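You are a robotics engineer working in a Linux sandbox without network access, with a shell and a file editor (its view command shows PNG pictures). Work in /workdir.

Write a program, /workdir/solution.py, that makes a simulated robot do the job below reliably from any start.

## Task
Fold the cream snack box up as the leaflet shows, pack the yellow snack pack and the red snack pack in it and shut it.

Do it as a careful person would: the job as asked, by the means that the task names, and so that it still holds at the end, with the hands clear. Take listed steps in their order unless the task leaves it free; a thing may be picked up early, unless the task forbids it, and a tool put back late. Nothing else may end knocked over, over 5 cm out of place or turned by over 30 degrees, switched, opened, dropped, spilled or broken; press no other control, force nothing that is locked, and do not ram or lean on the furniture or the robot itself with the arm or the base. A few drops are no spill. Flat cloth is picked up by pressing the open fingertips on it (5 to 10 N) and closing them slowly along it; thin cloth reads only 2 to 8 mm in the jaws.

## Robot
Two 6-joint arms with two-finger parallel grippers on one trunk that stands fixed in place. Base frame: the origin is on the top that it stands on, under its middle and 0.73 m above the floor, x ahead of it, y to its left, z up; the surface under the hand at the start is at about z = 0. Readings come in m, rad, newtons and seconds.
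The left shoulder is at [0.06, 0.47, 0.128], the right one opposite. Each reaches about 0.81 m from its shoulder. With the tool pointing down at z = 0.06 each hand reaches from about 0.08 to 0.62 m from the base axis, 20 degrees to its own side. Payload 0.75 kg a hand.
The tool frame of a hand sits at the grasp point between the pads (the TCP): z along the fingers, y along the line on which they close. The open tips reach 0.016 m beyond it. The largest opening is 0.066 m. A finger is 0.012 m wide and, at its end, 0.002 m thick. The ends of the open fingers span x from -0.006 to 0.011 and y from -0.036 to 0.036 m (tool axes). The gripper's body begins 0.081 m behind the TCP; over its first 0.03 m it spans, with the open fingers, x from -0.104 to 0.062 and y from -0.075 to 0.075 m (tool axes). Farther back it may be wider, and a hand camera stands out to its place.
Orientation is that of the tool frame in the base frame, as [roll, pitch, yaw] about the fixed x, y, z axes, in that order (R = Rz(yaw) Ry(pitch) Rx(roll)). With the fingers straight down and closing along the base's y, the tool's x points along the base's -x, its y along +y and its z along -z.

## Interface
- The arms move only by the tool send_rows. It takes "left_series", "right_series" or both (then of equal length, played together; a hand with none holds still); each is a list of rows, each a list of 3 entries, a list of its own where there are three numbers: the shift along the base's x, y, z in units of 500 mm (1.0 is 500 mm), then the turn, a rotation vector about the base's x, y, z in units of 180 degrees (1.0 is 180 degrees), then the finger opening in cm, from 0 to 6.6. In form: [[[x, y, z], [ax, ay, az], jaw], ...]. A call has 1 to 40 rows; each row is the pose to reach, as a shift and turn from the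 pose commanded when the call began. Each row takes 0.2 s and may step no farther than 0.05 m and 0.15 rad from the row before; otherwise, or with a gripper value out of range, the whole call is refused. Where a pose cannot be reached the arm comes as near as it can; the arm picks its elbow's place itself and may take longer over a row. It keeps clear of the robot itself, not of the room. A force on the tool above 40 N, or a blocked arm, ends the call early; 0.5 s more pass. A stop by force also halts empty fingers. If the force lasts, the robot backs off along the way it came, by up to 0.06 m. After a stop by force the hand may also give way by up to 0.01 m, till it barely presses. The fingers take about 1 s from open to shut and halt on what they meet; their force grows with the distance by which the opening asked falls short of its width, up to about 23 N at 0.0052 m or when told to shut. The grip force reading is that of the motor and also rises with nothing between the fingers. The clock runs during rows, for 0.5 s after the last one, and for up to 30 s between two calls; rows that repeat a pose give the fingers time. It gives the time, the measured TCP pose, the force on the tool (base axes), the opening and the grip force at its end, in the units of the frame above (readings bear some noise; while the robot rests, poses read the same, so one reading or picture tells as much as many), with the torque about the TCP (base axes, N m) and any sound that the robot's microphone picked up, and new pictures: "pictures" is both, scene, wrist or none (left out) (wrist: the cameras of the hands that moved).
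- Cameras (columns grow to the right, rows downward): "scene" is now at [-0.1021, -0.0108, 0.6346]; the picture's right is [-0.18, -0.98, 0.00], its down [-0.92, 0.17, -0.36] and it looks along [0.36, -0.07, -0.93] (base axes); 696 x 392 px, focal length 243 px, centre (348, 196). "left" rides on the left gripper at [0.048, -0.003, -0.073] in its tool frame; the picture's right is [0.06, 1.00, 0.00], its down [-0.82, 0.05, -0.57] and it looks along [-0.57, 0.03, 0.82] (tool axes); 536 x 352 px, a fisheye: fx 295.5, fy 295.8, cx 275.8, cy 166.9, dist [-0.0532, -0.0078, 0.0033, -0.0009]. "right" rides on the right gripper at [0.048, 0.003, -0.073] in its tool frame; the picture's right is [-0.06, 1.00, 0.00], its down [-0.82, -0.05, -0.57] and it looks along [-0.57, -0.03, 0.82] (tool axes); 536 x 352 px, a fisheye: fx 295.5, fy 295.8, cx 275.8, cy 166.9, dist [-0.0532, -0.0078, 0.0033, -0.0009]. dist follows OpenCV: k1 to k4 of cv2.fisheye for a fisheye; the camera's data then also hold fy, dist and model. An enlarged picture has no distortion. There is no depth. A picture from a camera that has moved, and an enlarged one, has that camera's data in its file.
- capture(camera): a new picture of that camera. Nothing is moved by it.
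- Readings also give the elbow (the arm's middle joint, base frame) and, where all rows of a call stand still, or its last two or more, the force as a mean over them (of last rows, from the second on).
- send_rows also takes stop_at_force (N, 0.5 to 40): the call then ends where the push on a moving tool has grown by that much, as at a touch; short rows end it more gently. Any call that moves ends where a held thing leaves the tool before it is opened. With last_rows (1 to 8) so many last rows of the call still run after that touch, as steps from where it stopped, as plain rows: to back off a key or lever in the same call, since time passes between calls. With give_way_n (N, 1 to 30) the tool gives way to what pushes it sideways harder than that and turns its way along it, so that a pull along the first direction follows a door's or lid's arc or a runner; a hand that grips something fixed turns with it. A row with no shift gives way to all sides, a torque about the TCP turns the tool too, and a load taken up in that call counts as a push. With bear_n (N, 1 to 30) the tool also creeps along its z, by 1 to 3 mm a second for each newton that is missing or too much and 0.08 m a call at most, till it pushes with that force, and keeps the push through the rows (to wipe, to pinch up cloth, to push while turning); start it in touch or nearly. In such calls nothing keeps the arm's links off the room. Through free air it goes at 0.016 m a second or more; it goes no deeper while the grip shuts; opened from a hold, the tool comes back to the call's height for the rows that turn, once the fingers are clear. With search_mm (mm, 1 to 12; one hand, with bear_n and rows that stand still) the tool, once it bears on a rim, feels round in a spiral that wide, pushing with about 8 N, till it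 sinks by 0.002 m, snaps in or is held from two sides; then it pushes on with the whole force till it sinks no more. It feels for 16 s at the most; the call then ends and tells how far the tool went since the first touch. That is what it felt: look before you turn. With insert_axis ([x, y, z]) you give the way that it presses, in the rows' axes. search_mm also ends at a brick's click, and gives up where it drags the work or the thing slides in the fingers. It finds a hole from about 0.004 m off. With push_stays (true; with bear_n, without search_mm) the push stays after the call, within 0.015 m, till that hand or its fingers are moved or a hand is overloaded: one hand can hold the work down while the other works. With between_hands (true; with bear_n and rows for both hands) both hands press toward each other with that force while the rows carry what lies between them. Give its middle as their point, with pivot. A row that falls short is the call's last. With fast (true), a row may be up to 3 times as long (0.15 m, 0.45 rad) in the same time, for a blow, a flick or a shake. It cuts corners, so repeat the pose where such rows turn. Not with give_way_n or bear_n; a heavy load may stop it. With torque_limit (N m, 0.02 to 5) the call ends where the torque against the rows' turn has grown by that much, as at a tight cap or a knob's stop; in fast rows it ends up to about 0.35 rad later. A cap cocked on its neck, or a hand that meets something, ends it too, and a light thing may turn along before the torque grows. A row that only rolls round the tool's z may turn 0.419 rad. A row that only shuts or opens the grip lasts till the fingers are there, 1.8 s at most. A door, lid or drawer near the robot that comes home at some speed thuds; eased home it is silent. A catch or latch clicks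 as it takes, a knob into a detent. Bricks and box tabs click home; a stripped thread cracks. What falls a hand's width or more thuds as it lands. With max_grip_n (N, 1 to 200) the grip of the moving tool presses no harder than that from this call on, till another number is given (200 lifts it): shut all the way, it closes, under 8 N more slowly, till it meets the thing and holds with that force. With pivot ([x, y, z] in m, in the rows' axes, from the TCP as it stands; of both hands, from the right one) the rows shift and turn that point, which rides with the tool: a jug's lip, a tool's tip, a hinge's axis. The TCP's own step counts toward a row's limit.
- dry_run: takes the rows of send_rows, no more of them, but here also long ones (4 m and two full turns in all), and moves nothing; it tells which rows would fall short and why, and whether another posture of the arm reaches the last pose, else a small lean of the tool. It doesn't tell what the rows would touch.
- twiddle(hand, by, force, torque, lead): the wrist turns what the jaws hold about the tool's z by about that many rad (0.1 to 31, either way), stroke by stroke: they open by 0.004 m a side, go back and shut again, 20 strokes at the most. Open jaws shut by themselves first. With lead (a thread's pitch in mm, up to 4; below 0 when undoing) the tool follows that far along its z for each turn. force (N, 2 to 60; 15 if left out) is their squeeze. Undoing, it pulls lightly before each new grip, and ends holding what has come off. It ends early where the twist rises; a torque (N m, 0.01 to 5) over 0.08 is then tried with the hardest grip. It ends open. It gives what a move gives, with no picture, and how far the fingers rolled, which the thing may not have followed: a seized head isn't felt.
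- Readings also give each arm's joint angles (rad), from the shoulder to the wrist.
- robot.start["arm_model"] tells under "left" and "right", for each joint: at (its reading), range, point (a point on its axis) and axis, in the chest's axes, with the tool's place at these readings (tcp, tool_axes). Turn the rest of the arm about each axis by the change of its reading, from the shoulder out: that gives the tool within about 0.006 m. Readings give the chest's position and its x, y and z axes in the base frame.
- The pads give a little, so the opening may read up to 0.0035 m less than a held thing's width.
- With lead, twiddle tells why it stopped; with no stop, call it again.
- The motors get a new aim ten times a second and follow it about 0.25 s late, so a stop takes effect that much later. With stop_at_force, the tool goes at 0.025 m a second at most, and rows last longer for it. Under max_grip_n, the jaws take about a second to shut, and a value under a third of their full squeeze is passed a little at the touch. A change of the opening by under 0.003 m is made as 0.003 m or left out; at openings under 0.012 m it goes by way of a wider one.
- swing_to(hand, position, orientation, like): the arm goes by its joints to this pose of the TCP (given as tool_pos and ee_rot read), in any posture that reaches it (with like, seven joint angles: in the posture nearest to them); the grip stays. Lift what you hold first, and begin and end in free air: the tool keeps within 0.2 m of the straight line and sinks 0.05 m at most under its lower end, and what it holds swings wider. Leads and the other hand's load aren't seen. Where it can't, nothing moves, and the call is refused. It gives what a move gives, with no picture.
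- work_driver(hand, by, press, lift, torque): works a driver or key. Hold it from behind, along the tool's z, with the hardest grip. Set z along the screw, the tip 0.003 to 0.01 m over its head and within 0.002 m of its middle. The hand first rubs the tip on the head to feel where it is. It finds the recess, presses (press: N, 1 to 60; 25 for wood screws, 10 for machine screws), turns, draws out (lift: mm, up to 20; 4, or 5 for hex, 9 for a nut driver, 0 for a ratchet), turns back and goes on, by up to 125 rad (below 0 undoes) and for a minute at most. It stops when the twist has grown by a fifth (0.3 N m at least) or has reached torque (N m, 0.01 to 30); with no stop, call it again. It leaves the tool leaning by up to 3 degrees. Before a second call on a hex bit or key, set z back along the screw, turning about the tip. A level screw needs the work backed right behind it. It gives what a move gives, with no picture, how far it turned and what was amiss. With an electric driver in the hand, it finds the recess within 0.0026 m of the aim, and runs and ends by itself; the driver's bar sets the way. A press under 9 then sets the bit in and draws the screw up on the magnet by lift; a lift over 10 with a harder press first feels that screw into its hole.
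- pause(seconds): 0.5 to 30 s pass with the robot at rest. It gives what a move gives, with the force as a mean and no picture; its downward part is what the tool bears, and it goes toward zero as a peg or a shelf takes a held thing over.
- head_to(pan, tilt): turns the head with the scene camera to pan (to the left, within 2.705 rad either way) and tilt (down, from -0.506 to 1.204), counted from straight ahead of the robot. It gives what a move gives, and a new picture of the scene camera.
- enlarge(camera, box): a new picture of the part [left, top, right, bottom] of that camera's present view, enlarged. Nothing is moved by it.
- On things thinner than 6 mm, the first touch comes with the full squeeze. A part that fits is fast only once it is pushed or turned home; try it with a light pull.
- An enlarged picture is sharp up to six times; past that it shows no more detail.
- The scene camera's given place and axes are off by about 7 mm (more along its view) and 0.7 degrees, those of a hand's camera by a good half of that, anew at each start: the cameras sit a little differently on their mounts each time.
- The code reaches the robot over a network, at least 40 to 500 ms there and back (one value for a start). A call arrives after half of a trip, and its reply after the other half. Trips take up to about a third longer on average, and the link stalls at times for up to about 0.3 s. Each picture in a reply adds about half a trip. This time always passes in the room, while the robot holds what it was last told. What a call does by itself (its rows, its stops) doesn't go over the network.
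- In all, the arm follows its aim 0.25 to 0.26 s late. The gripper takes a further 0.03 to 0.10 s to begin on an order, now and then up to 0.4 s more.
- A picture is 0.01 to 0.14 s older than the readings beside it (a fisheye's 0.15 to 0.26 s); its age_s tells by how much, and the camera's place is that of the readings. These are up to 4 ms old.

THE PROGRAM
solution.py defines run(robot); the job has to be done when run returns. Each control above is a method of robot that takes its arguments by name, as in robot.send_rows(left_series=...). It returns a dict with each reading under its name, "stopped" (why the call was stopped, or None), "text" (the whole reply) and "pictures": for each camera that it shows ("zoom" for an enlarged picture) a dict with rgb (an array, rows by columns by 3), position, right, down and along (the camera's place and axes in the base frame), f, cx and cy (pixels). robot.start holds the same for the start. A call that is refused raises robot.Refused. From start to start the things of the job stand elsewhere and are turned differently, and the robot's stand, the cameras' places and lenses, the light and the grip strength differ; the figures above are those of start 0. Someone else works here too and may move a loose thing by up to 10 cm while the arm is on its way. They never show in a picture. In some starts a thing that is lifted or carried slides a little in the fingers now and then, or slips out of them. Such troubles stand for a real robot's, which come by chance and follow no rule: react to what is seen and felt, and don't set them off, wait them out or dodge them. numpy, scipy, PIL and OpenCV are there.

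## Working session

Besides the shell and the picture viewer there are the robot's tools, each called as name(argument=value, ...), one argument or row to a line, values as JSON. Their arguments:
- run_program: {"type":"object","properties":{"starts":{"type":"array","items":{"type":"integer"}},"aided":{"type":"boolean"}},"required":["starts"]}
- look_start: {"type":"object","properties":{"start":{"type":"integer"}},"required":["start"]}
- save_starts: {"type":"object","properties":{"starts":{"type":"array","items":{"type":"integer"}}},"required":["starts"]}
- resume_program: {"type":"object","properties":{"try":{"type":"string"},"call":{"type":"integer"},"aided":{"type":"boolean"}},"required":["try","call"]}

Start 0 reads:
clock: 0.0
left_tool_pos: [0.2875, 0.0239, 0.2566]
left_ee_rot: [3.122, -0.01, 3.135]
left_ft_force: [-0.1, 1.2, 0.4]
left_wrist_torque: [-0.01, -0.03, -0.03]
left_grip_width: 0.0659
left_gripper_force: 0.0
left_joint angles: [1.1, 0.698, 0.0, 0.401, 0.002, 2.066, 1.091]
left_elbow: [0.1677, 0.2581, 0.3198]
right_tool_pos: [0.3224, -0.2674, 0.2998]
right_ee_rot: [-3.128, -0.014, -3.14]
right_ft_force: [0.1, -0.3, -0.3]
right_wrist_torque: [0.0, 0.02, 0.0]
right_grip_width: 0.0659
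right_gripper_force: 0.1
right_joint angles: [0.658, -0.052, 0.0, 1.393, -0.002, 1.822, 0.656]
right_elbow: [0.0941, -0.4429, 0.4311]
chest position: [0.0001, 0.0, 0.1279]
chest axes: [[1.0, -0.0002, 0.0], [0.0002, 1.0, 0.0], [0.0, 0.0, 1.0]]
head pan, tilt: [-0.183, 1.201]
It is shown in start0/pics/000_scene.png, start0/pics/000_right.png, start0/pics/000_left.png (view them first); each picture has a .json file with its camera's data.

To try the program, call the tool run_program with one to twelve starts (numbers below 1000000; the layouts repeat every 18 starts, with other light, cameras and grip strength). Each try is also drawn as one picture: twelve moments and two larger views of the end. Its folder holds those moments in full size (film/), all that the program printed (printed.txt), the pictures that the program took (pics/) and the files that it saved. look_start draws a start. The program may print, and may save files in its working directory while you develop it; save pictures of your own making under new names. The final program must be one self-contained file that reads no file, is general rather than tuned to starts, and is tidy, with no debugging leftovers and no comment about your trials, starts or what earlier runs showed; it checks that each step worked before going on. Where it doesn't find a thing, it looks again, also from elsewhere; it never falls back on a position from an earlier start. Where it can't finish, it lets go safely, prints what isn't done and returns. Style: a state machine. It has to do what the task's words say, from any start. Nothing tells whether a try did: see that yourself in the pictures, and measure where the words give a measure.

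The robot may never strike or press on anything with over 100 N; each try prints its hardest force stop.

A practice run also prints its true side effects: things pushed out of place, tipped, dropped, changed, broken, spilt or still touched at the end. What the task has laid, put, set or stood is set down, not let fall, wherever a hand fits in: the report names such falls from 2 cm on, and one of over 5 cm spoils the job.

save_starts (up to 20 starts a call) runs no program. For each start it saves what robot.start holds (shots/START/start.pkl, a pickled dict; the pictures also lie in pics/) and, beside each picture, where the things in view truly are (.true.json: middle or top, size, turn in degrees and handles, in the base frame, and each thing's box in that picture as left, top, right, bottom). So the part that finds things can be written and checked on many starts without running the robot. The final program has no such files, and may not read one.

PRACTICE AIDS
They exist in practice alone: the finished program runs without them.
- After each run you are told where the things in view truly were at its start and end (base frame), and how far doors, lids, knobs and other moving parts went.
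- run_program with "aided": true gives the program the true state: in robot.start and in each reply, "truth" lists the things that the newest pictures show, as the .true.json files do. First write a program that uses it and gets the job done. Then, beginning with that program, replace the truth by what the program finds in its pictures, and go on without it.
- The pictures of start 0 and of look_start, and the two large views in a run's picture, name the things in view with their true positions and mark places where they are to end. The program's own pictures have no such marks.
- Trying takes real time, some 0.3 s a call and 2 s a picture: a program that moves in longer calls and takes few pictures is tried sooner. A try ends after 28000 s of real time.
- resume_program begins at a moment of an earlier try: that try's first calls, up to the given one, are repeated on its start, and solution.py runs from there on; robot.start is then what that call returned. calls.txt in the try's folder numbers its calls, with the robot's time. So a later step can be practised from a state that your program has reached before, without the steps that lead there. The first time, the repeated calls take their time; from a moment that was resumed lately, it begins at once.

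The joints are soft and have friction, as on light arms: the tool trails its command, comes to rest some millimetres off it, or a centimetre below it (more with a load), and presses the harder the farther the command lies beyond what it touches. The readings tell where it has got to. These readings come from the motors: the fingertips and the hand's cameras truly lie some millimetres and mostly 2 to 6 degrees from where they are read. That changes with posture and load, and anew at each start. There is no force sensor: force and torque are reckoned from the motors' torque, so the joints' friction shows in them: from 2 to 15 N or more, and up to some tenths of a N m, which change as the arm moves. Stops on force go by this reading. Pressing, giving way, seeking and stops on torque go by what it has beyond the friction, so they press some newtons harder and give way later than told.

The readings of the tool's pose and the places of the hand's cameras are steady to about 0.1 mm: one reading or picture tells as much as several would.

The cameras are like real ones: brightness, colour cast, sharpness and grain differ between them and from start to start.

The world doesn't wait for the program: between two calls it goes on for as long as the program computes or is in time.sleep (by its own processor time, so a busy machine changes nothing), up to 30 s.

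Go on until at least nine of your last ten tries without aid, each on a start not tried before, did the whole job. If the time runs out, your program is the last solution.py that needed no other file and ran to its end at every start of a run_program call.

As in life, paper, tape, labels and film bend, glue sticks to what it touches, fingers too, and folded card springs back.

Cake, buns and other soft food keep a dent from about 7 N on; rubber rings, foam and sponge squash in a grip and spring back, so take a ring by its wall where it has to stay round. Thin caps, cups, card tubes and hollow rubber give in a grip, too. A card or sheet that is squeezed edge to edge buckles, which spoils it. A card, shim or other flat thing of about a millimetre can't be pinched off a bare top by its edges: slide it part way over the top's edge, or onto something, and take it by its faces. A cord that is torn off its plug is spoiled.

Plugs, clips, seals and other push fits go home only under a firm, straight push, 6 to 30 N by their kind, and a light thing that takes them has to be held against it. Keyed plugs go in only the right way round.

```bash
cd /workdir; ls -laR . | head -50; cat start0/pics/*.json; nproc; free -g; python3 -c "import numpy, scipy, cv2, PIL; print(numpy.__version__, scipy.__version__, cv2.__version__, PIL.__version__)"
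```

```text
.:
total 16
drwxr-xr-x  4 agent agent 4096 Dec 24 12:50 .
drwxr-xr-x 22 root  root  4096 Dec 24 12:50 ..
drwxr-xr-x  2 agent agent 4096 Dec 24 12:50 pics
drwxr-xr-x  3 agent agent 4096 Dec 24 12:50 start0

./pics:
total 8
drwxr-xr-x 2 agent agent 4096 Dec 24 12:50 .
drwxr-xr-x 4 agent agent 4096 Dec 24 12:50 ..

./start0:
total 12
drwxr-xr-x 3 agent agent 4096 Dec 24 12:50 .
drwxr-xr-x 4 agent agent 4096 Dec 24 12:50 ..
drwxr-xr-x 2 agent agent 4096 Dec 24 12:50 pics

./start0/pics:
total 940
drwxr-xr-x 2 agent agent   4096 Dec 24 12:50 .
drwxr-xr-x 3 agent agent   4096 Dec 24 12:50 ..
-rw-r--r-- 1 agent agent    275 Jan  1  1970 000_left.json
-rw-r--r-- 1 agent agent 285552 Jan  1  1970 000_left.png
-rw-r--r-- 1 agent agent    277 Jan  1  1970 000_right.json
-rw-r--r-- 1 agent agent 263772 Jan  1  1970 000_right.png
-rw-r--r-- 1 agent agent    199 Jan  1  1970 000_scene.json
-rw-r--r-- 1 agent agent 387201 Jan  1  1970 000_scene.png
{"position": [0.2412, 0.0205, 0.3306], "right": [-0.0511, 0.9985, 0.0203], "down": [0.8235, 0.0307, 0.5665], "along": [0.565, 0.0456, -0.8239], "f": 295.5, "cx": 275.8, "cy": 166.9, "fy": 295.8, "dist": [-0.0532, -0.0078, 0.0033, -0.0009], "model": "fisheye", "age_s": 0.245}{"position": [0.2766, -0.2638, 0.3736], "right": [0.0588, 0.9982, -0.0152], "down": [0.8251, -0.04, 0.5635], "along": [0.5619, -0.0457, -0.8259], "f": 295.5, "cx": 275.8, "cy": 166.9, "fy": 295.8, "dist": [-0.0532, -0.0078, 0.0033, -0.0009], "model": "fisheye", "age_s": 0.207}{"position": [-0.1021, -0.0108, 0.6346], "right": [-0.183, -0.9831, 0.0], "down": [-0.9163, 0.1706, -0.3624], "along": [0.3562, -0.0663, -0.932], "f": 243.4, "cx": 348.0, "cy": 196.0, "age_s": 0.018}2
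               total        used        free      shared  buff/cache   available
Mem:               3           0           3           0           0           3
Swap:              0           0           0
2.3.5 1.16.1 4.12.0 12.3.0
```

View /workdir/start0/pics/000_scene.png

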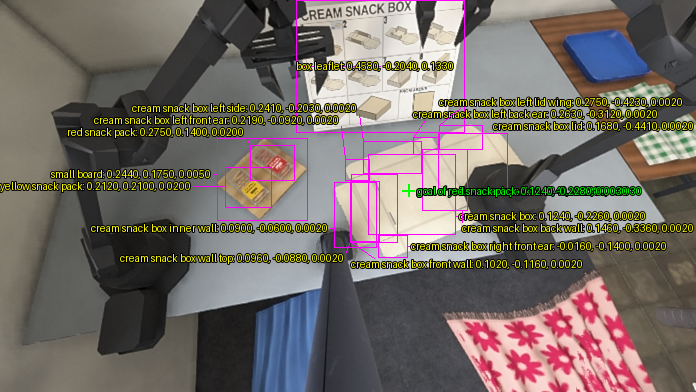

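View /workdir/start0/pics/000_left.png

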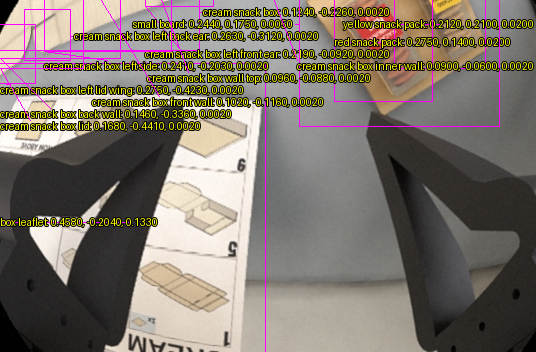

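View /workdir/start0/pics/000_right.png

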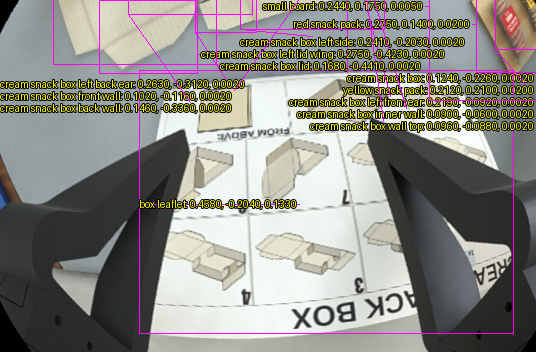

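save_starts(
  starts=[0,1,2,3,4,5,6,7,8,9,10,11,12,13,14,15,16,17],
)

```text
shots/0: start.pkl, pics/000_scene.true.json, pics/000_right.true.json, pics/000_left.true.json
shots/1: start.pkl, pics/000_scene.true.json, pics/000_right.true.json, pics/000_left.true.json
shots/2: start.pkl, pics/000_scene.true.json, pics/000_right.true.json, pics/000_left.true.json
shots/3: start.pkl, pics/000_scene.true.json, pics/000_right.true.json, pics/000_left.true.json
shots/4: start.pkl, pics/000_scene.true.json, pics/000_right.true.json, pics/000_left.true.json
shots/5: start.pkl, pics/000_scene.true.json, pics/000_right.true.json, pics/000_left.true.json
shots/6: start.pkl, pics/000_scene.true.json, pics/000_right.true.json, pics/000_left.true.json
shots/7: start.pkl, pics/000_scene.true.json, pics/000_right.true.json, pics/000_left.true.json
shots/8: start.pkl, pics/000_scene.true.json, pics/000_right.true.json, pics/000_left.true.json
shots/9: start.pkl, pics/000_scene.true.json, pics/000_right.true.json, pics/000_left.true.json
shots/10: start.pkl, pics/000_scene.true.json, pics/000_right.true.json, pics/000_left.true.json
shots/11: start.pkl, pics/000_scene.true.json, pics/000_right.true.json, pics/000_left.true.json
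shots/12: start.pkl, pics/000_scene.true.json, pics/000_right.true.json, pics/000_left.true.json
shots/13: start.pkl, pics/000_scene.true.json, pics/000_right.true.json, pics/000_left.true.json
shots/14: start.pkl, pics/000_scene.true.json, pics/000_right.true.json, pics/000_left.true.json
shots/15: start.pkl, pics/000_scene.true.json, pics/000_right.true.json, pics/000_left.true.json
shots/16: start.pkl, pics/000_scene.true.json, pics/000_right.true.json, pics/000_left.true.json
shots/17: start.pkl, pics/000_scene.true.json, pics/000_right.true.json, pics/000_left.true.json
```

```bash
cd /workdir; ls -R shots/0; cat shots/0/pics/000_scene.true.json; python3 -c "
import pickle
d=pickle.load(open('shots/0/start.pkl','rb'))
for k,v in d.items():
    if k!='pictures': print(k, repr(v))
for k,v in d['pictures'].items():
    print(k, {a:(b if a!='rgb' else b.shape) for a,b in v.items()})
"
```

```text
shots/0:
pics
start.pkl

shots/0/pics:
000_left.json
000_left.png
000_left.true.json
000_right.json
000_right.png
000_right.true.json
000_scene.json
000_scene.png
000_scene.true.json
{"time_s": 0.0, "things": [{"name": "cream snack box", "centre": [0.124, -0.226, 0.002], "size": [0.188, 0.173, 0.003], "yaw": -169.0, "tilt": 0, "foot_top_z": [0.0, 0.003], "box": [368, 154, 455, 234]}, {"name": "yellow snack pack", "centre": [0.212, 0.21, 0.02], "size": [0.054, 0.122, 0.022], "yaw": -50.0, "tilt": 0, "foot_top_z": [0.009, 0.031], "box": [225, 167, 271, 207]}, {"name": "cream snack box inside", "top": [0.124, -0.228, 0.003], "size": [0.161, 0.136], "yaw": -169.0}, {"name": "red snack pack", "centre": [0.275, 0.14, 0.02], "size": [0.054, 0.122, 0.022], "yaw": -46.0, "tilt": 0, "foot_top_z": [0.009, 0.031], "box": [250, 145, 294, 180]}, {"name": "box leaflet", "centre": [0.458, -0.204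, 0.133], "size": [0.42, 0.193, 0.265], "yaw": -92.0, "tilt": 0, "foot_top_z": [0.0, 0.265], "box": [296, 0, 464, 132]}, {"name": "cream snack box left front ear", "centre": [0.219, -0.092, 0.002], "handles": [[0.204, -0.072, 0.002]], "moves": "turns", "axis": [0.98, 0.2, 0.0], "pivot": [0.225, -0.121, 0.002], "now": -0.0, "shut_open": [90.0, 0.0], "box": [345, 159, 369, 180]}, {"name": "small board", "centre": [0.244, 0.175, 0.005], "size": [0.19, 0.17, 0.009], "yaw": -48.0, "tilt": 0, "foot_top_z": [0.0, 0.009], "box": [217, 138, 307, 220]}, {"name": "cream snack box left back ear", "centre": [0.263, -0.312, 0.002], "handles": [[0.258, -0.336, 0.002]], "moves": "turns", "axis": [-0.98, -0.2, 0.0], "pivot": [0.258, -0.284, 0.002], "now": 0.0, "shut_open": [90.0, 0.0], "box": [413, 137, 438, 154]}, {"name": "cream snack box left side", "centre": [0.241, -0.203, 0.002], "moves": "turns", "axis": [0.2, -0.98, 0.0], "pivot": [0.216, -0.208, 0.002], "now": 0.0, "shut_open": [90.0, 0.0], "box": [363, 141, 421, 173]}, {"name": "cream snack box inner wall", "centre": [0.09, -0.06, 0.002], "handles": [[0.087, -0.044, 0.002]], "moves": "turns", "axis": [0.98, 0.2, 0.0], "pivot": [0.095, -0.085, 0.002], "now": -0.0, "shut_open": [90.0, 0.0], "box": [334, 182, 376, 247]}, {"name": "cream snack box wall top", "centre": [0.096, -0.088, 0.002], "moves": "turns", "axis": [0.98, 0.2, 0.0], "pivot": [0.096, -0.092, 0.002], "now": -0.0, "shut_open": [90.0, 0.0], "box": [350, 181, 379, 241]}, {"name": "cream snack box left lid wing", "centre": [0.275, -0.423, 0.002], "handles": [[0.293, -0.431, 0.002]], "moves": "turns", "axis": [0.2, -0.98, 0.0], "pivot": [0.255, -0.424, 0.002], "now": 0.0, "shut_open": [90.0, 0.0], "box": [439, 125, 482, 149]}, {"name": "cream snack box front wall", "centre":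 [0.102, -0.116, 0.002], "moves": "turns", "axis": [0.98, 0.2, 0.0], "pivot": [0.107, -0.142, 0.002], "now": -0.0, "shut_open": [90.0, 0.0], "box": [351, 174, 397, 242]}, {"name": "cream snack box back wall", "centre": [0.146, -0.336, 0.002], "moves": "turns", "axis": [-0.98, -0.2, 0.0], "pivot": [0.141, -0.311, 0.002], "now": -0.0, "shut_open": [90.0, 0.0], "box": [422, 149, 467, 210]}, {"name": "cream snack box lid", "centre": [0.168, -0.441, 0.002], "moves": "turns", "axis": [-0.98, -0.2, 0.0], "pivot": [0.151, -0.361, 0.002], "now": 0.0, "shut_open": [90.0, 0.0], "box": [438, 133, 507, 189]}, {"name": "cream snack box right front ear", "centre": [-0.016, -0.14, 0.002], "handles": [[-0.016, -0.117, 0.002]], "moves": "turns", "axis": [0.98, 0.2, 0.0], "pivot": [-0.011, -0.169, 0.002], "now": -0.0, "shut_open": [90.0, 0.0], "box": [378, 235, 407, 257]}]}stopped None
text 'clock: 0.0\nleft_tool_pos: [0.2875, 0.0239, 0.2566]\nleft_ee_rot: [3.122, -0.01, 3.135]\nleft_ft_force: [-0.1, 1.2, 0.4]\nleft_wrist_torque: [-0.01, -0.03, -0.03]\nleft_grip_width: 0.0659\nleft_gripper_force: 0.0\nleft_joint angles: [1.1, 0.698, 0.0, 0.401, 0.002, 2.066, 1.091]\nleft_elbow: [0.1677, 0.2581, 0.3198]\nright_tool_pos: [0.3224, -0.2674, 0.2998]\nright_ee_rot: [-3.128, -0.014, -3.14]\nright_ft_force: [0.1, -0.3, -0.3]\nright_wrist_torque: [0.0, 0.02, 0.0]\nright_grip_width: 0.0659\nright_gripper_force: 0.1\nright_joint angles: [0.658, -0.052, 0.0, 1.393, -0.002, 1.822, 0.656]\nright_elbow: [0.0941, -0.4429, 0.4311]\nchest position: [0.0001, 0.0, 0.1279]\nchest axes: [[1.0, -0.0002, 0.0], [0.0002, 1.0, 0.0], [0.0, 0.0, 1.0]]\nhead pan, tilt: [-0.183, 1.201]'
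clock 0.0
left_tool_pos [0.2875, 0.0239, 0.2566]
left_ee_rot [3.122, -0.01, 3.135]
left_ft_force [-0.1, 1.2, 0.4]
left_wrist_torque [-0.01, -0.03, -0.03]
left_grip_width 0.0659
left_gripper_force 0.0
left_joint angles [1.1, 0.698, 0.0, 0.401, 0.002, 2.066, 1.091]
left_elbow [0.1677, 0.2581, 0.3198]
right_tool_pos [0.3224, -0.2674, 0.2998]
right_ee_rot [-3.128, -0.014, -3.14]
right_ft_force [0.1, -0.3, -0.3]
right_wrist_torque [0.0, 0.02, 0.0]
right_grip_width 0.0659
right_gripper_force 0.1
right_joint angles [0.658, -0.052, 0.0, 1.393, -0.002, 1.822, 0.656]
right_elbow [0.0941, -0.4429, 0.4311]
chest position [0.0001, 0.0, 0.1279]
chest axes [[1.0, -0.0002, 0.0], [0.0002, 1.0, 0.0], [0.0, 0.0, 1.0]]
head pan, tilt [-0.183, 1.201]
arm_model {'left': {'at': [1.09886, 0.69743, 0.0, 0.40073, 0.00157, 2.06682, 1.09135], 'range': [[-3.05433, 3.05433], [-1.81514, 1.22173], [0.0, 0.0], [0.03491, 3.10669], [-3.05433, 3.05433], [-1.8326, 2.19911], [-3.05433, 3.05433]], 'point': [[0.06, 0.47, -0.048], [0.06, 0.47, 0.0], [0.06, 0.47, 0.0], [0.1683, 0.2577, 0.1917], [0.2493, 0.0991, 0.2828], [0.2898, 0.0198, 0.3283], [0.2885, 0.0219, 0.2236]], 'axis': [[0.0, 0.0, -1.0], [0.8907, 0.4546, 0.0], [0.0, 0.0, 0.0], [0.8907, 0.4546, 0.0], [-0.4047, 0.793, -0.4553], [0.891, 0.4539, -0.0014], [0.0118, -0.02, 0.9997]], 'slides': [False, False, False, False, False, False, False], 'tcp': [0.2875, 0.0238, 0.1287], 'tool_axes': [[-0.9999, 0.0073, 0.0111], [0.0075, 0.9998, 0.0199], [-0.011, 0.02, -0.9997]]}, 'right': {'at': [0.65851, -0.05253, 0.0, 1.3919, -0.00175, 1.82282, 0.65555], 'range': [[-3.05433, 3.05433], [-1.81514, 1.22173], [0.0, 0.0], [0.03491, 3.10669], [-3.05433, 3.05433], [-1.8326, 2.19911], [-3.05433, 3.05433]], 'point': [[0.06, -0.47, -0.048], [0.06, -0.47, 0.0], [0.06, -0.47, 0.0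], [0.0946, -0.4433, 0.3027], [0.2485, -0.3241, 0.3486], [0.3255, -0.2646, 0.3716], [0.3239, -0.266, 0.2668]], 'axis': [[0.0, 0.0, 1.0], [-0.6119, 0.7909, 0.0], [0.0, 0.0, 0.0], [-0.6119, 0.7909, 0.0], [0.7698, 0.5956, 0.2293], [-0.6116, 0.7911, -0.0016], [-0.0153, -0.0139, -0.9998]], 'slides': [False, False, False, False, False, False, False], 'tcp': [0.3225, -0.2673, 0.1718], 'tool_axes': [[-0.9999, -0.0016, 0.0145], [-0.0018, 0.9999, -0.0138], [-0.0145, -0.0139, -0.9998]]}}
scene {'position': array([-0.1021, -0.0108,  0.6346]), 'right': array([-0.183 , -0.9831,  0.    ]), 'down': array([-0.9163,  0.1706, -0.3624]), 'along': array([ 0.3562, -0.0663, -0.932 ]), 'f': 243.4, 'cx': 348.0, 'cy': 196.0, 'age_s': 0.018, 'rgb': (392, 696, 3)}
right {'position': array([ 0.2766, -0.2638,  0.3736]), 'right': array([ 0.0588,  0.9982, -0.0152]), 'down': array([ 0.8251, -0.04  ,  0.5635]), 'along': array([ 0.5619, -0.0457, -0.8259]), 'f': 295.5, 'cx': 275.8, 'cy': 166.9, 'fy': 295.8, 'dist': array([-0.0532, -0.0078,  0.0033, -0.0009]), 'model': 'fisheye', 'age_s': 0.207, 'rgb': (352, 536, 3)}
left {'position': array([0.2412, 0.0205, 0.3306]), 'right': array([-0.0511,  0.9985,  0.0203]), 'down': array([0.8235, 0.0307, 0.5665]), 'along': array([ 0.565 ,  0.0456, -0.8239]), 'f': 295.5, 'cx': 275.8, 'cy': 166.9, 'fy': 295.8, 'dist': array([-0.0532, -0.0078,  0.0033, -0.0009]), 'model': 'fisheye', 'age_s': 0.245, 'rgb': (352, 536, 3)}
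```

```bash
cd /workdir; python3 -c "
from PIL import Image
ims=[Image.open(f'shots/{i}/pics/000_scene.png') for i in range(18)]
for k in range(3):
    W=Image.new('RGB',(696*2,392*3))
    for j in range(6):
        W.paste(ims[k*6+j],((j%2)*696,(j//2)*392))
    W.save(f'pics/sheet{k}.png')
"
python3 -c "
import json,pickle
for i in range(18):
    t=json.load(open(f'shots/{i}/pics/000_scene.true.json'))['things']
    d=pickle.load(open(f'shots/{i}/start.pkl','rb'))
    print(i, 'L',d['left_tool_pos'],'R',d['right_tool_pos'], d['head pan, tilt'], d['pictures']['scene']['position'], d['pictures']['scene']['f'])
    for x in t:
        if x['name'] in ('cream snack box','yellow snack pack','red snack pack','box leaflet','small board') or 'cream' not in x['name']:
            print('    ',x['name'],x['centre'],x['size'],x['yaw'])
"
```

```text
0 L [0.2875, 0.0239, 0.2566] R [0.3224, -0.2674, 0.2998] [-0.183, 1.201] [-0.1021 -0.0108  0.6346] 243.4
     cream snack box [0.124, -0.226, 0.002] [0.188, 0.173, 0.003] -169.0
     yellow snack pack [0.212, 0.21, 0.02] [0.054, 0.122, 0.022] -50.0
     red snack pack [0.275, 0.14, 0.02] [0.054, 0.122, 0.022] -46.0
     box leaflet [0.458, -0.204, 0.133] [0.42, 0.193, 0.265] -92.0
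     small board [0.244, 0.175, 0.005] [0.19, 0.17, 0.009] -48.0
1 L [0.3791, 0.1737, 0.2046] R [0.3322, -0.117, 0.2403] [-0.106, 1.084] [-0.0924 -0.0072  0.6419] 281.1
     cream snack box [0.104, -0.173, 0.002] [0.188, 0.173, 0.003] 162.0
     yellow snack pack [0.176, 0.221, 0.02] [0.054, 0.122, 0.022] 107.0
     red snack pack [0.145, 0.31, 0.02] [0.054, 0.122, 0.022] 111.0
     box leaflet [0.481, -0.107, 0.133] [0.42, 0.193, 0.265] -100.0
     small board [0.161, 0.266, 0.005] [0.19, 0.17, 0.009] 109.0
2 L [0.287, -0.0114, 0.2031] R [0.2886, -0.3039, 0.3351] [-0.52, 1.045] [-0.0985 -0.0352  0.6446] 242.7
     cream snack box [0.085, -0.192, 0.002] [0.188, 0.173, 0.003] 161.0
     yellow snack pack [0.235, 0.097, 0.02] [0.054, 0.122, 0.022] 79.0
     red snack pack [0.25, 0.19, 0.02] [0.054, 0.122, 0.022] 83.0
     small board [0.243, 0.143, 0.005] [0.19, 0.17, 0.009] 81.0
     box leaflet [0.442, -0.215, 0.133] [0.42, 0.193, 0.265] -98.0
3 L [0.2948, 0.1961, 0.2644] R [0.343, -0.0731, 0.2035] [-0.328, 1.201] [-0.1043 -0.019   0.6346] 299.3
     cream snack box [0.098, -0.185, 0.002] [0.188, 0.173, 0.003] 149.0
     yellow snack pack [0.164, 0.213, 0.02] [0.054, 0.122, 0.022] 171.0
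     red snack pack [0.071, 0.224, 0.02] [0.054, 0.122, 0.022] 175.0
     box leaflet [0.45, -0.164, 0.133] [0.42, 0.193, 0.265] -79.0
     small board [0.118, 0.218, 0.005] [0.19, 0.17, 0.009] 173.0
4 L [0.3955, 0.468, 0.2669] R [0.3196, -0.3352, 0.2737] [0.194, 1.201] [-0.1023  0.0114  0.6346] 237.3
     cream snack box [0.031, -0.185, 0.002] [0.188, 0.173, 0.003] 145.0
     yellow snack pack [0.014, 0.284, 0.02] [0.054, 0.122, 0.022] -63.0
     red snack pack [0.06, 0.202, 0.02] [0.054, 0.122, 0.022] -59.0
     box leaflet [0.409, -0.081, 0.133] [0.42, 0.193, 0.265] -87.0
5 L [0.2757, 0.3156, 0.3066] R [0.2863, -0.0044, 0.2029] [-0.091, 1.201] [-0.1013 -0.0053  0.6346] 314.3
     cream snack box [0.124, 0.232, 0.002] [0.188, 0.173, 0.003] -20.0
     yellow snack pack [0.207, -0.164, 0.02] [0.054, 0.122, 0.022] -150.0
     red snack pack [0.128, -0.214, 0.02] [0.054, 0.122, 0.022] -146.0
     small board [0.168, -0.189, 0.005] [0.19, 0.17, 0.009] -148.0
6 L [0.3408, 0.0914, 0.2366] R [0.3142, -0.1612, 0.2362] [0.024, 1.211] [-0.1021  0.0014  0.6339] 322.0
     cream snack box [0.135, -0.14, 0.002] [0.188, 0.173, 0.003] -180.0
     yellow snack pack [0.164, 0.227, 0.02] [0.054, 0.122, 0.022] -94.0
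     red snack pack [0.16, 0.133, 0.02] [0.054, 0.122, 0.022] -90.0
     box leaflet [0.461, -0.215, 0.133] [0.42, 0.193, 0.265] -86.0
     small board [0.162, 0.18, 0.005] [0.19, 0.17, 0.009] -92.0
7 L [0.3373, 0.104, 0.2306] R [0.3861, -0.2359, 0.2053] [-0.12, 1.122] [-0.0954 -0.0078  0.6394] 266.8
     cream snack box [0.131, -0.195, 0.002] [0.188, 0.173, 0.003] -175.0
     yellow snack pack [0.212, 0.219, 0.02] [0.054, 0.122, 0.022] 175.0
     red snack pack [0.118, 0.223, 0.02] [0.054, 0.122, 0.022] 179.0
     box leaflet [0.456, -0.144, 0.133] [0.42, 0.193, 0.265] -87.0
     small board [0.165, 0.221, 0.005] [0.19, 0.17, 0.009] 177.0
8 L [0.3458, 0.0643, 0.2035] R [0.2979, -0.1902, 0.2848] [0.017, 1.201] [-0.1011  0.001   0.6346] 279.3
     cream snack box [0.218, 0.135, 0.002] [0.188, 0.173, 0.003] 9.0
     yellow snack pack [0.112, -0.227, 0.02] [0.054, 0.122, 0.022] 19.0
     red snack pack [0.2, -0.194, 0.02] [0.054, 0.122, 0.022] 23.0
     small board [0.156, -0.211, 0.005] [0.19, 0.17, 0.009] 21.0
9 L [0.2869, 0.0165, 0.2034] R [0.276, -0.222, 0.2996] [-0.253, 1.201] [-0.103  -0.0147  0.6346] 235.6
     cream snack box [0.115, -0.201, 0.002] [0.188, 0.173, 0.003] -167.0
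     yellow snack pack [0.161, 0.184, 0.02] [0.054, 0.122, 0.022] -17.0
     red snack pack [0.252, 0.159, 0.02] [0.054, 0.122, 0.022] -13.0
     small board [0.206, 0.171, 0.005] [0.19, 0.17, 0.009] -15.0
     box leaflet [0.445, -0.189, 0.133] [0.42, 0.193, 0.265] -93.0
10 L [0.3962, 0.4704, 0.2652] R [0.3596, -0.3928, 0.2723] [0.333, 1.201] [-0.1044  0.0193  0.6346] 292.9
     cream snack box [0.06, -0.191, 0.002] [0.188, 0.173, 0.003] -177.0
     yellow snack pack [0.051, 0.173, 0.02] [0.054, 0.122, 0.022] 24.0
     red snack pack [0.136, 0.214, 0.02] [0.054, 0.122, 0.022] 28.0
     box leaflet [0.454, -0.15, 0.133] [0.42, 0.193, 0.265] -87.0
11 L [0.2869, 0.0125, 0.2027] R [0.3409, -0.2987, 0.2947] [-0.063, 1.201] [-0.1012 -0.0037  0.6346] 309.6
     cream snack box [0.09, -0.181, 0.002] [0.188, 0.173, 0.003] 164.0
     yellow snack pack [0.193, 0.211, 0.02] [0.054, 0.122, 0.022] -93.0
     red snack pack [0.191, 0.117, 0.02] [0.054, 0.122, 0.022] -89.0
     small board [0.192, 0.164, 0.005] [0.19, 0.17, 0.009] -91.0
     box leaflet [0.474, -0.171, 0.133] [0.42, 0.193, 0.265] -95.0
12 L [0.3956, 0.4702, 0.2566] R [0.2842, -0.4376, 0.2641] [-0.152, 1.199] [-0.1018 -0.0089  0.6347] 273.6
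     cream snack box [0.108, -0.27, 0.002] [0.188, 0.173, 0.003] 169.0
     yellow snack pack [0.013, 0.21, 0.02] [0.054, 0.122, 0.022] -38.0
     red snack pack [0.089, 0.155, 0.02] [0.054, 0.122, 0.022] -34.0
     box leaflet [0.402, -0.246, 0.133] [0.42, 0.193, 0.265] -89.0
13 L [0.3964, 0.4687, 0.2756] R [0.3359, -0.4936, 0.2831] [-0.213, 1.201] [-0.1025 -0.0124  0.6345] 265.8
     cream snack box [0.095, -0.253, 0.002] [0.188, 0.173, 0.003] -168.0
     yellow snack pack [0.159, 0.133, 0.02] [0.054, 0.122, 0.022] 54.0
     red snack pack [0.211, 0.211, 0.02] [0.054, 0.122, 0.022] 58.0
     box leaflet [0.381, -0.262, 0.133] [0.42, 0.193, 0.265] -90.0
14 L [0.3511, 0.0231, 0.2029] R [0.3893, -0.3267, 0.2357] [0.127, 0.997] [-0.0863  0.0094  0.6482] 275.1
     cream snack box [0.188, 0.069, 0.002] [0.188, 0.173, 0.003] -7.0
     yellow snack pack [0.157, -0.205, 0.02] [0.054, 0.122, 0.022] -82.0
     red snack pack [0.174, -0.298, 0.02] [0.054, 0.122, 0.022] -78.0
     small board [0.165, -0.252, 0.005] [0.19, 0.17, 0.009] -80.0
15 L [0.3956, 0.4695, 0.2465] R [0.2986, -0.3582, 0.2528] [0.061, 1.201] [-0.1012  0.0036  0.6346] 291.5
     cream snack box [0.115, -0.211, 0.002] [0.188, 0.173, 0.003] 162.0
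     yellow snack pack [0.204, 0.141, 0.02] [0.054, 0.122, 0.022] -58.0
     red snack pack [0.256, 0.062, 0.02] [0.054, 0.122, 0.022] -54.0
     box leaflet [0.492, -0.193, 0.133] [0.42, 0.193, 0.265] -85.0
16 L [0.3958, 0.4685, 0.2514] R [0.3724, -0.4406, 0.2576] [-0.3, 1.164] [-0.101  -0.0183  0.6367] 237.9
     cream snack box [0.082, -0.209, 0.002] [0.188, 0.173, 0.003] 178.0
     yellow snack pack [0.146, 0.174, 0.02] [0.054, 0.122, 0.022] -37.0
     red snack pack [0.222, 0.12, 0.02] [0.054, 0.122, 0.022] -33.0
     box leaflet [0.416, -0.258, 0.133] [0.42, 0.193, 0.265] -91.0
17 L [0.3953, 0.471, 0.2335] R [0.3223, -0.4349, 0.2419] [-0.265, 1.201] [-0.1032 -0.0153  0.6346] 276.3
     cream snack box [0.115, -0.244, 0.002] [0.188, 0.173, 0.003] 145.0
     yellow snack pack [0.202, 0.132, 0.02] [0.054, 0.122, 0.022] -35.0
     red snack pack [0.281, 0.081, 0.02] [0.054, 0.122, 0.022] -31.0
     box leaflet [0.489, -0.222, 0.133] [0.42, 0.193, 0.265] -90.0
```

View /workdir/pics/sheet0.png

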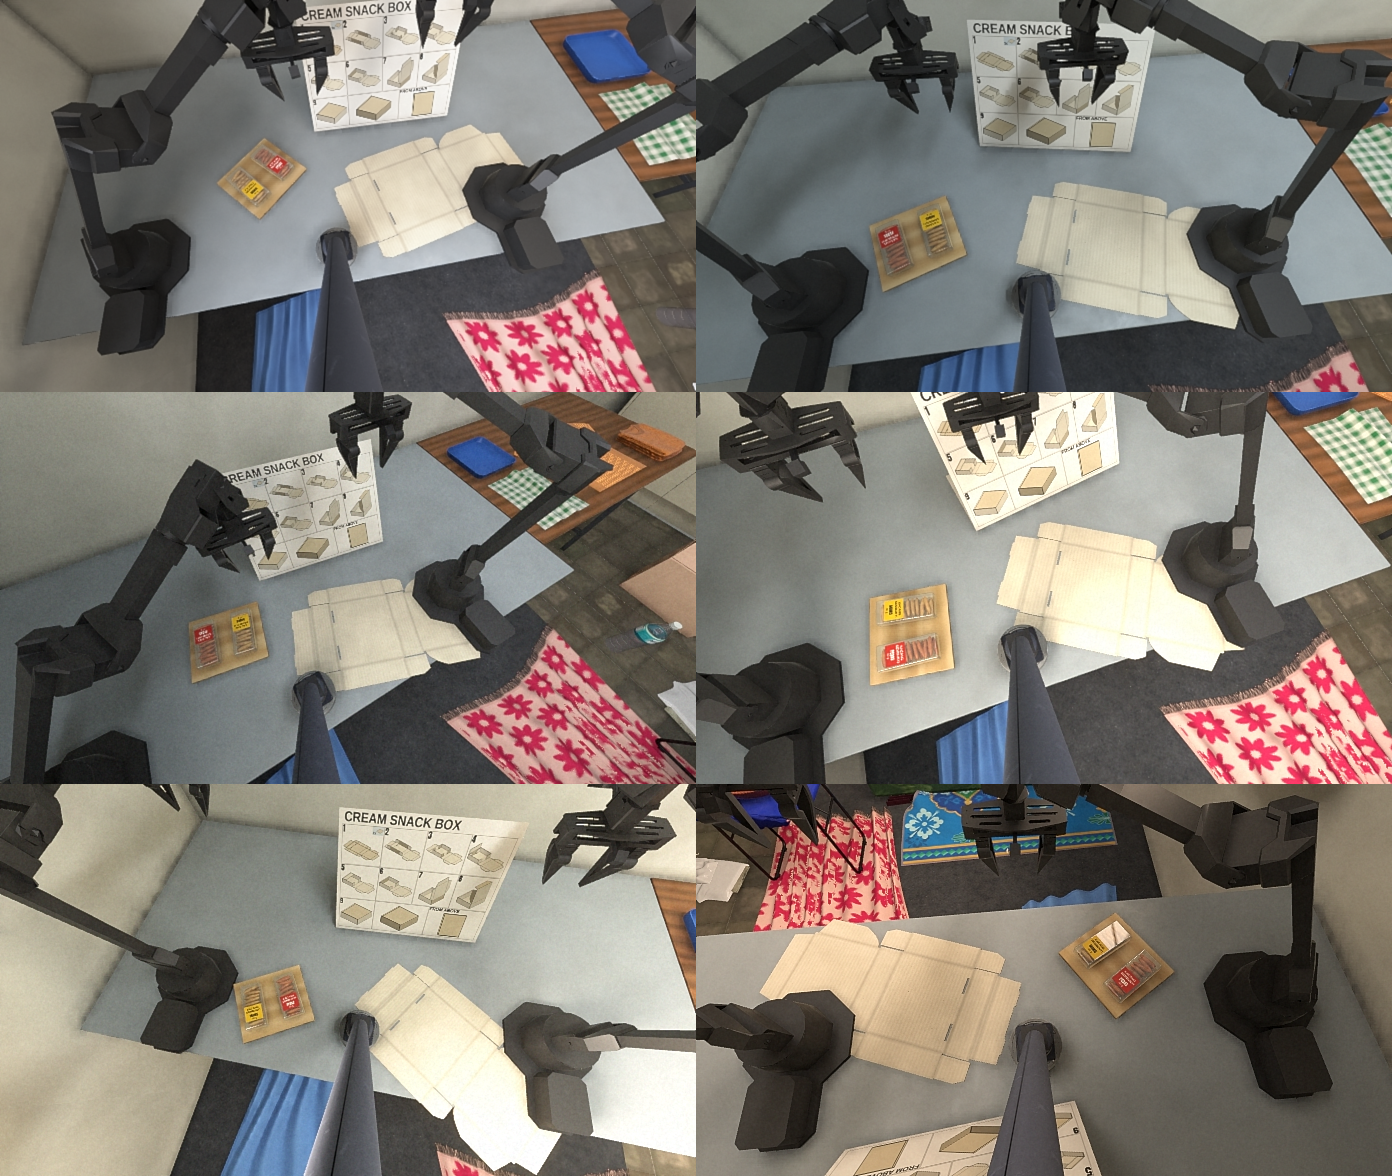

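View /workdir/pics/sheet1.png

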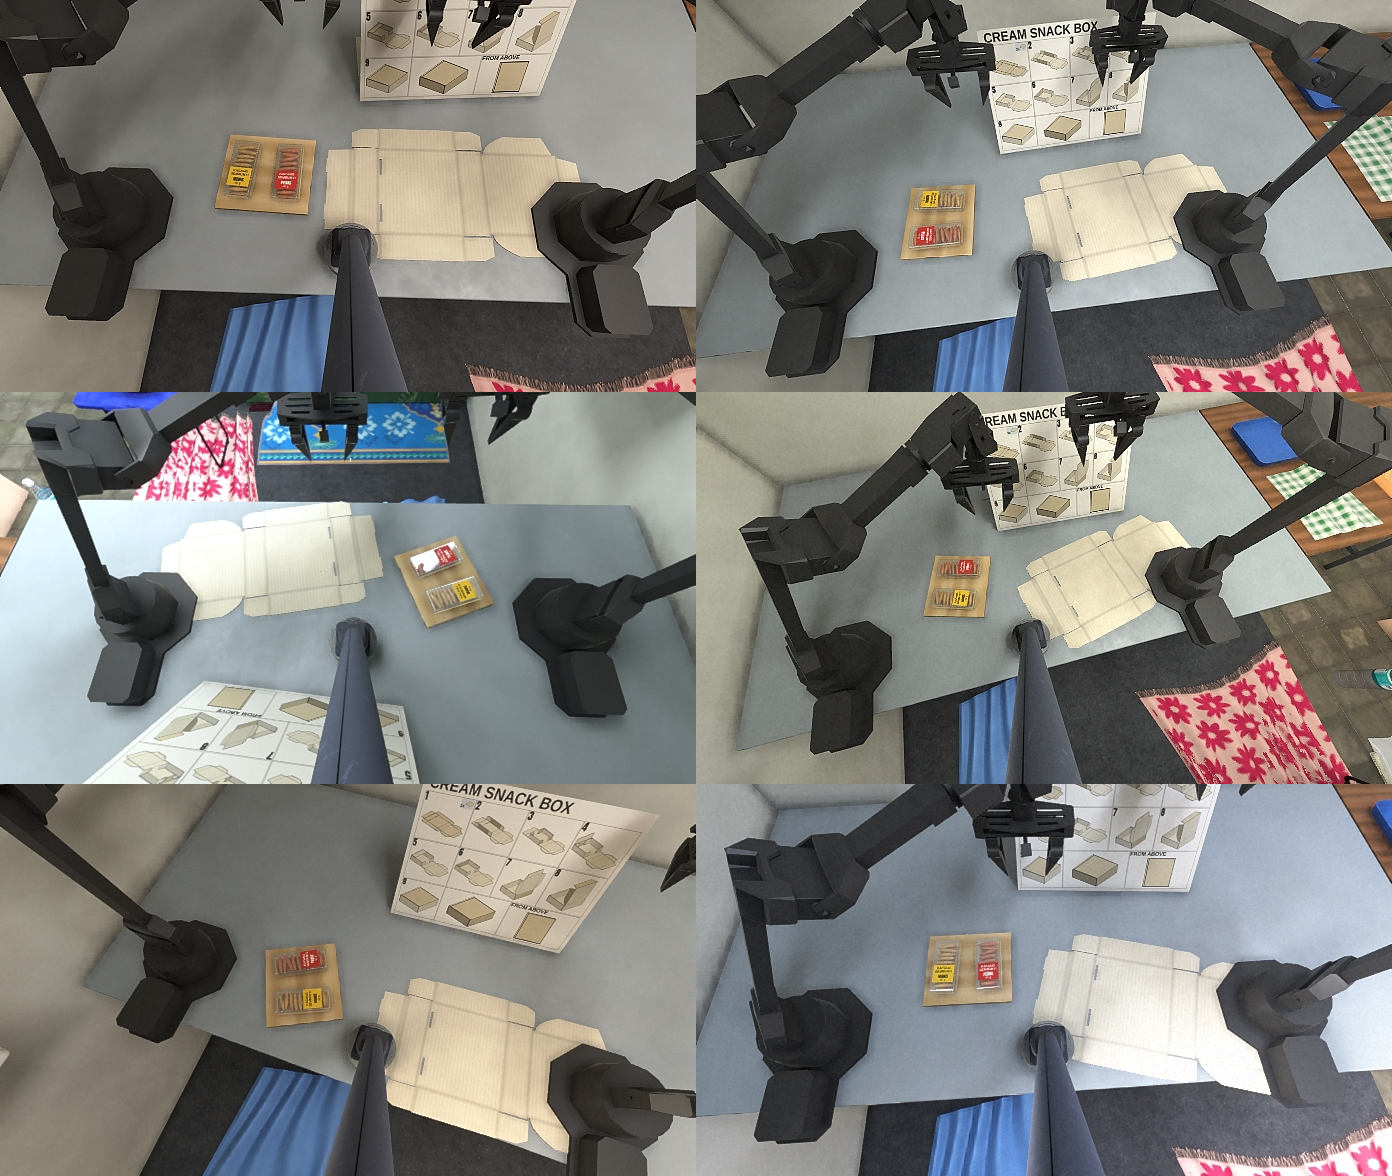

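View /workdir/pics/sheet2.png

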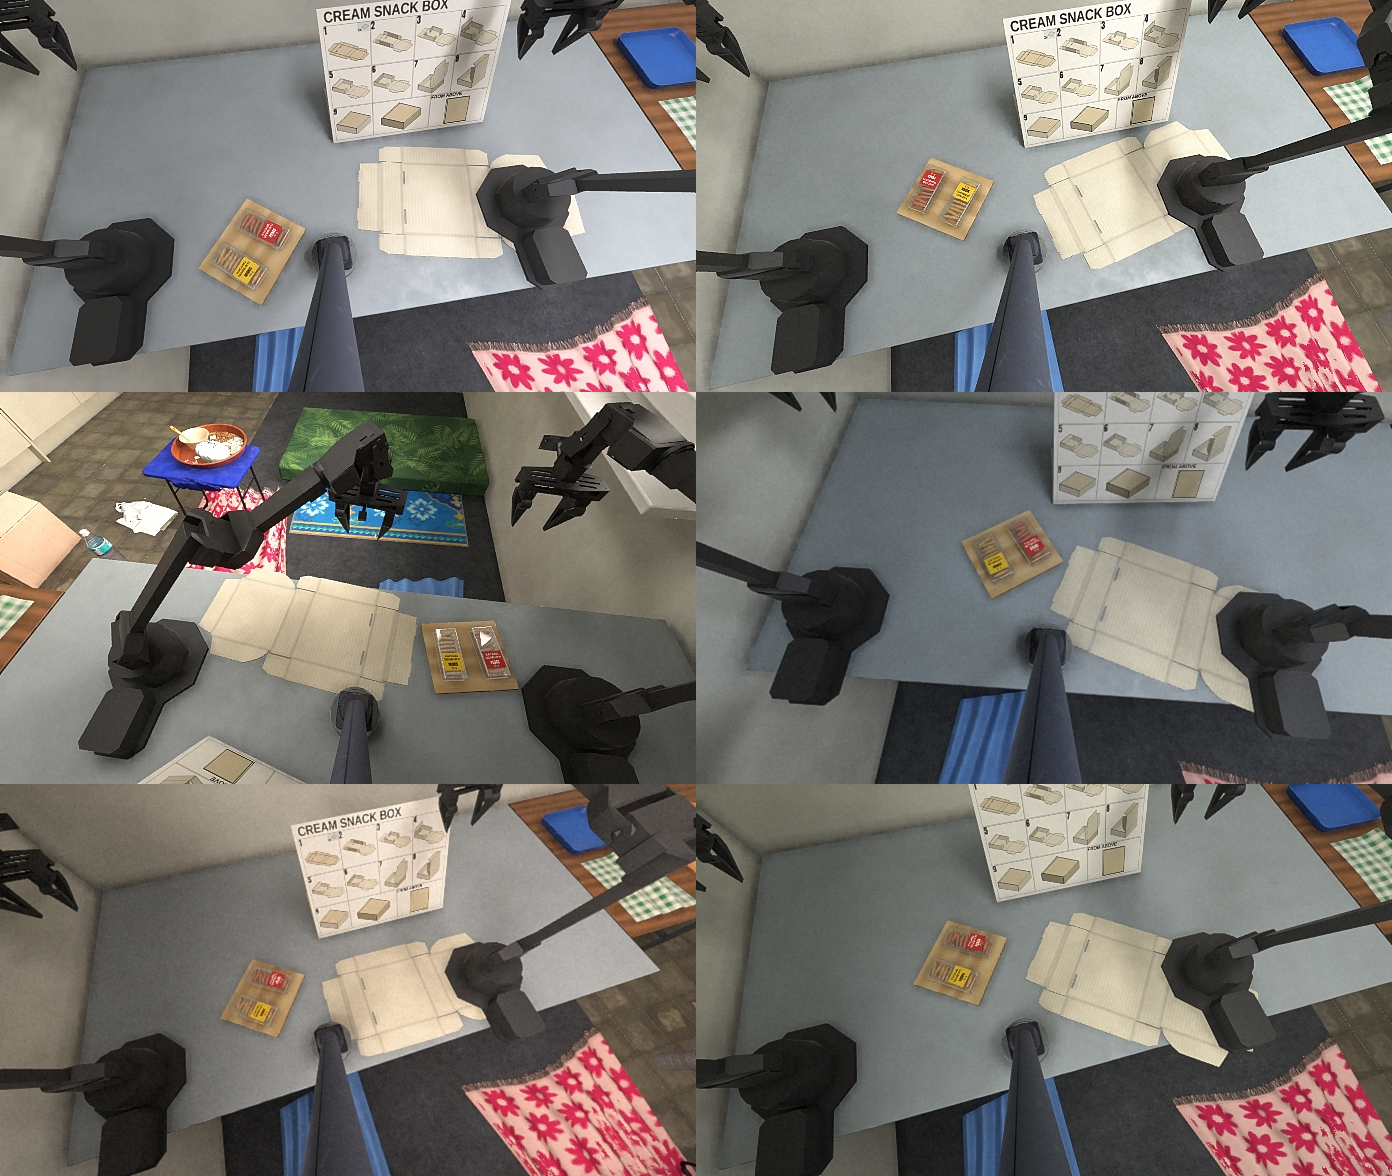

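```bash
cd /workdir; cat > solution.py <<'E'
import numpy as np
from PIL import Image
def run(robot):
    print([m for m in dir(robot) if not m.startswith('_')])
    print(robot.start.get('truth'))
    r=robot.head_to(pan=-0.2,tilt=0.85)
    print(r['text'])
    Image.fromarray(r['pictures']['scene']['rgb']).save('s.png')
    from itertools import product
    t=[x for x in r['truth'] if x['name']=='box leaflet'][0] if isinstance(r['truth'],list) else None
    print(r['truth'])
    b=t['box']
    l,tp,rr,bt=b
    r=robot.enlarge(camera='scene',box=b)
    print(r['text'], {k:(v if k!='rgb' else v.shape) for k,v in r['pictures']['zoom'].items()})
    w=(rr-l); h=bt-tp
    for i in range(2):
        for j in range(2):
            robot.enlarge(camera='scene',box=[l+w*j//2,tp+h*i//2,l+w*(j+1)//2,tp+h*(i+1)//2])
E
```

```text
(no output)
```

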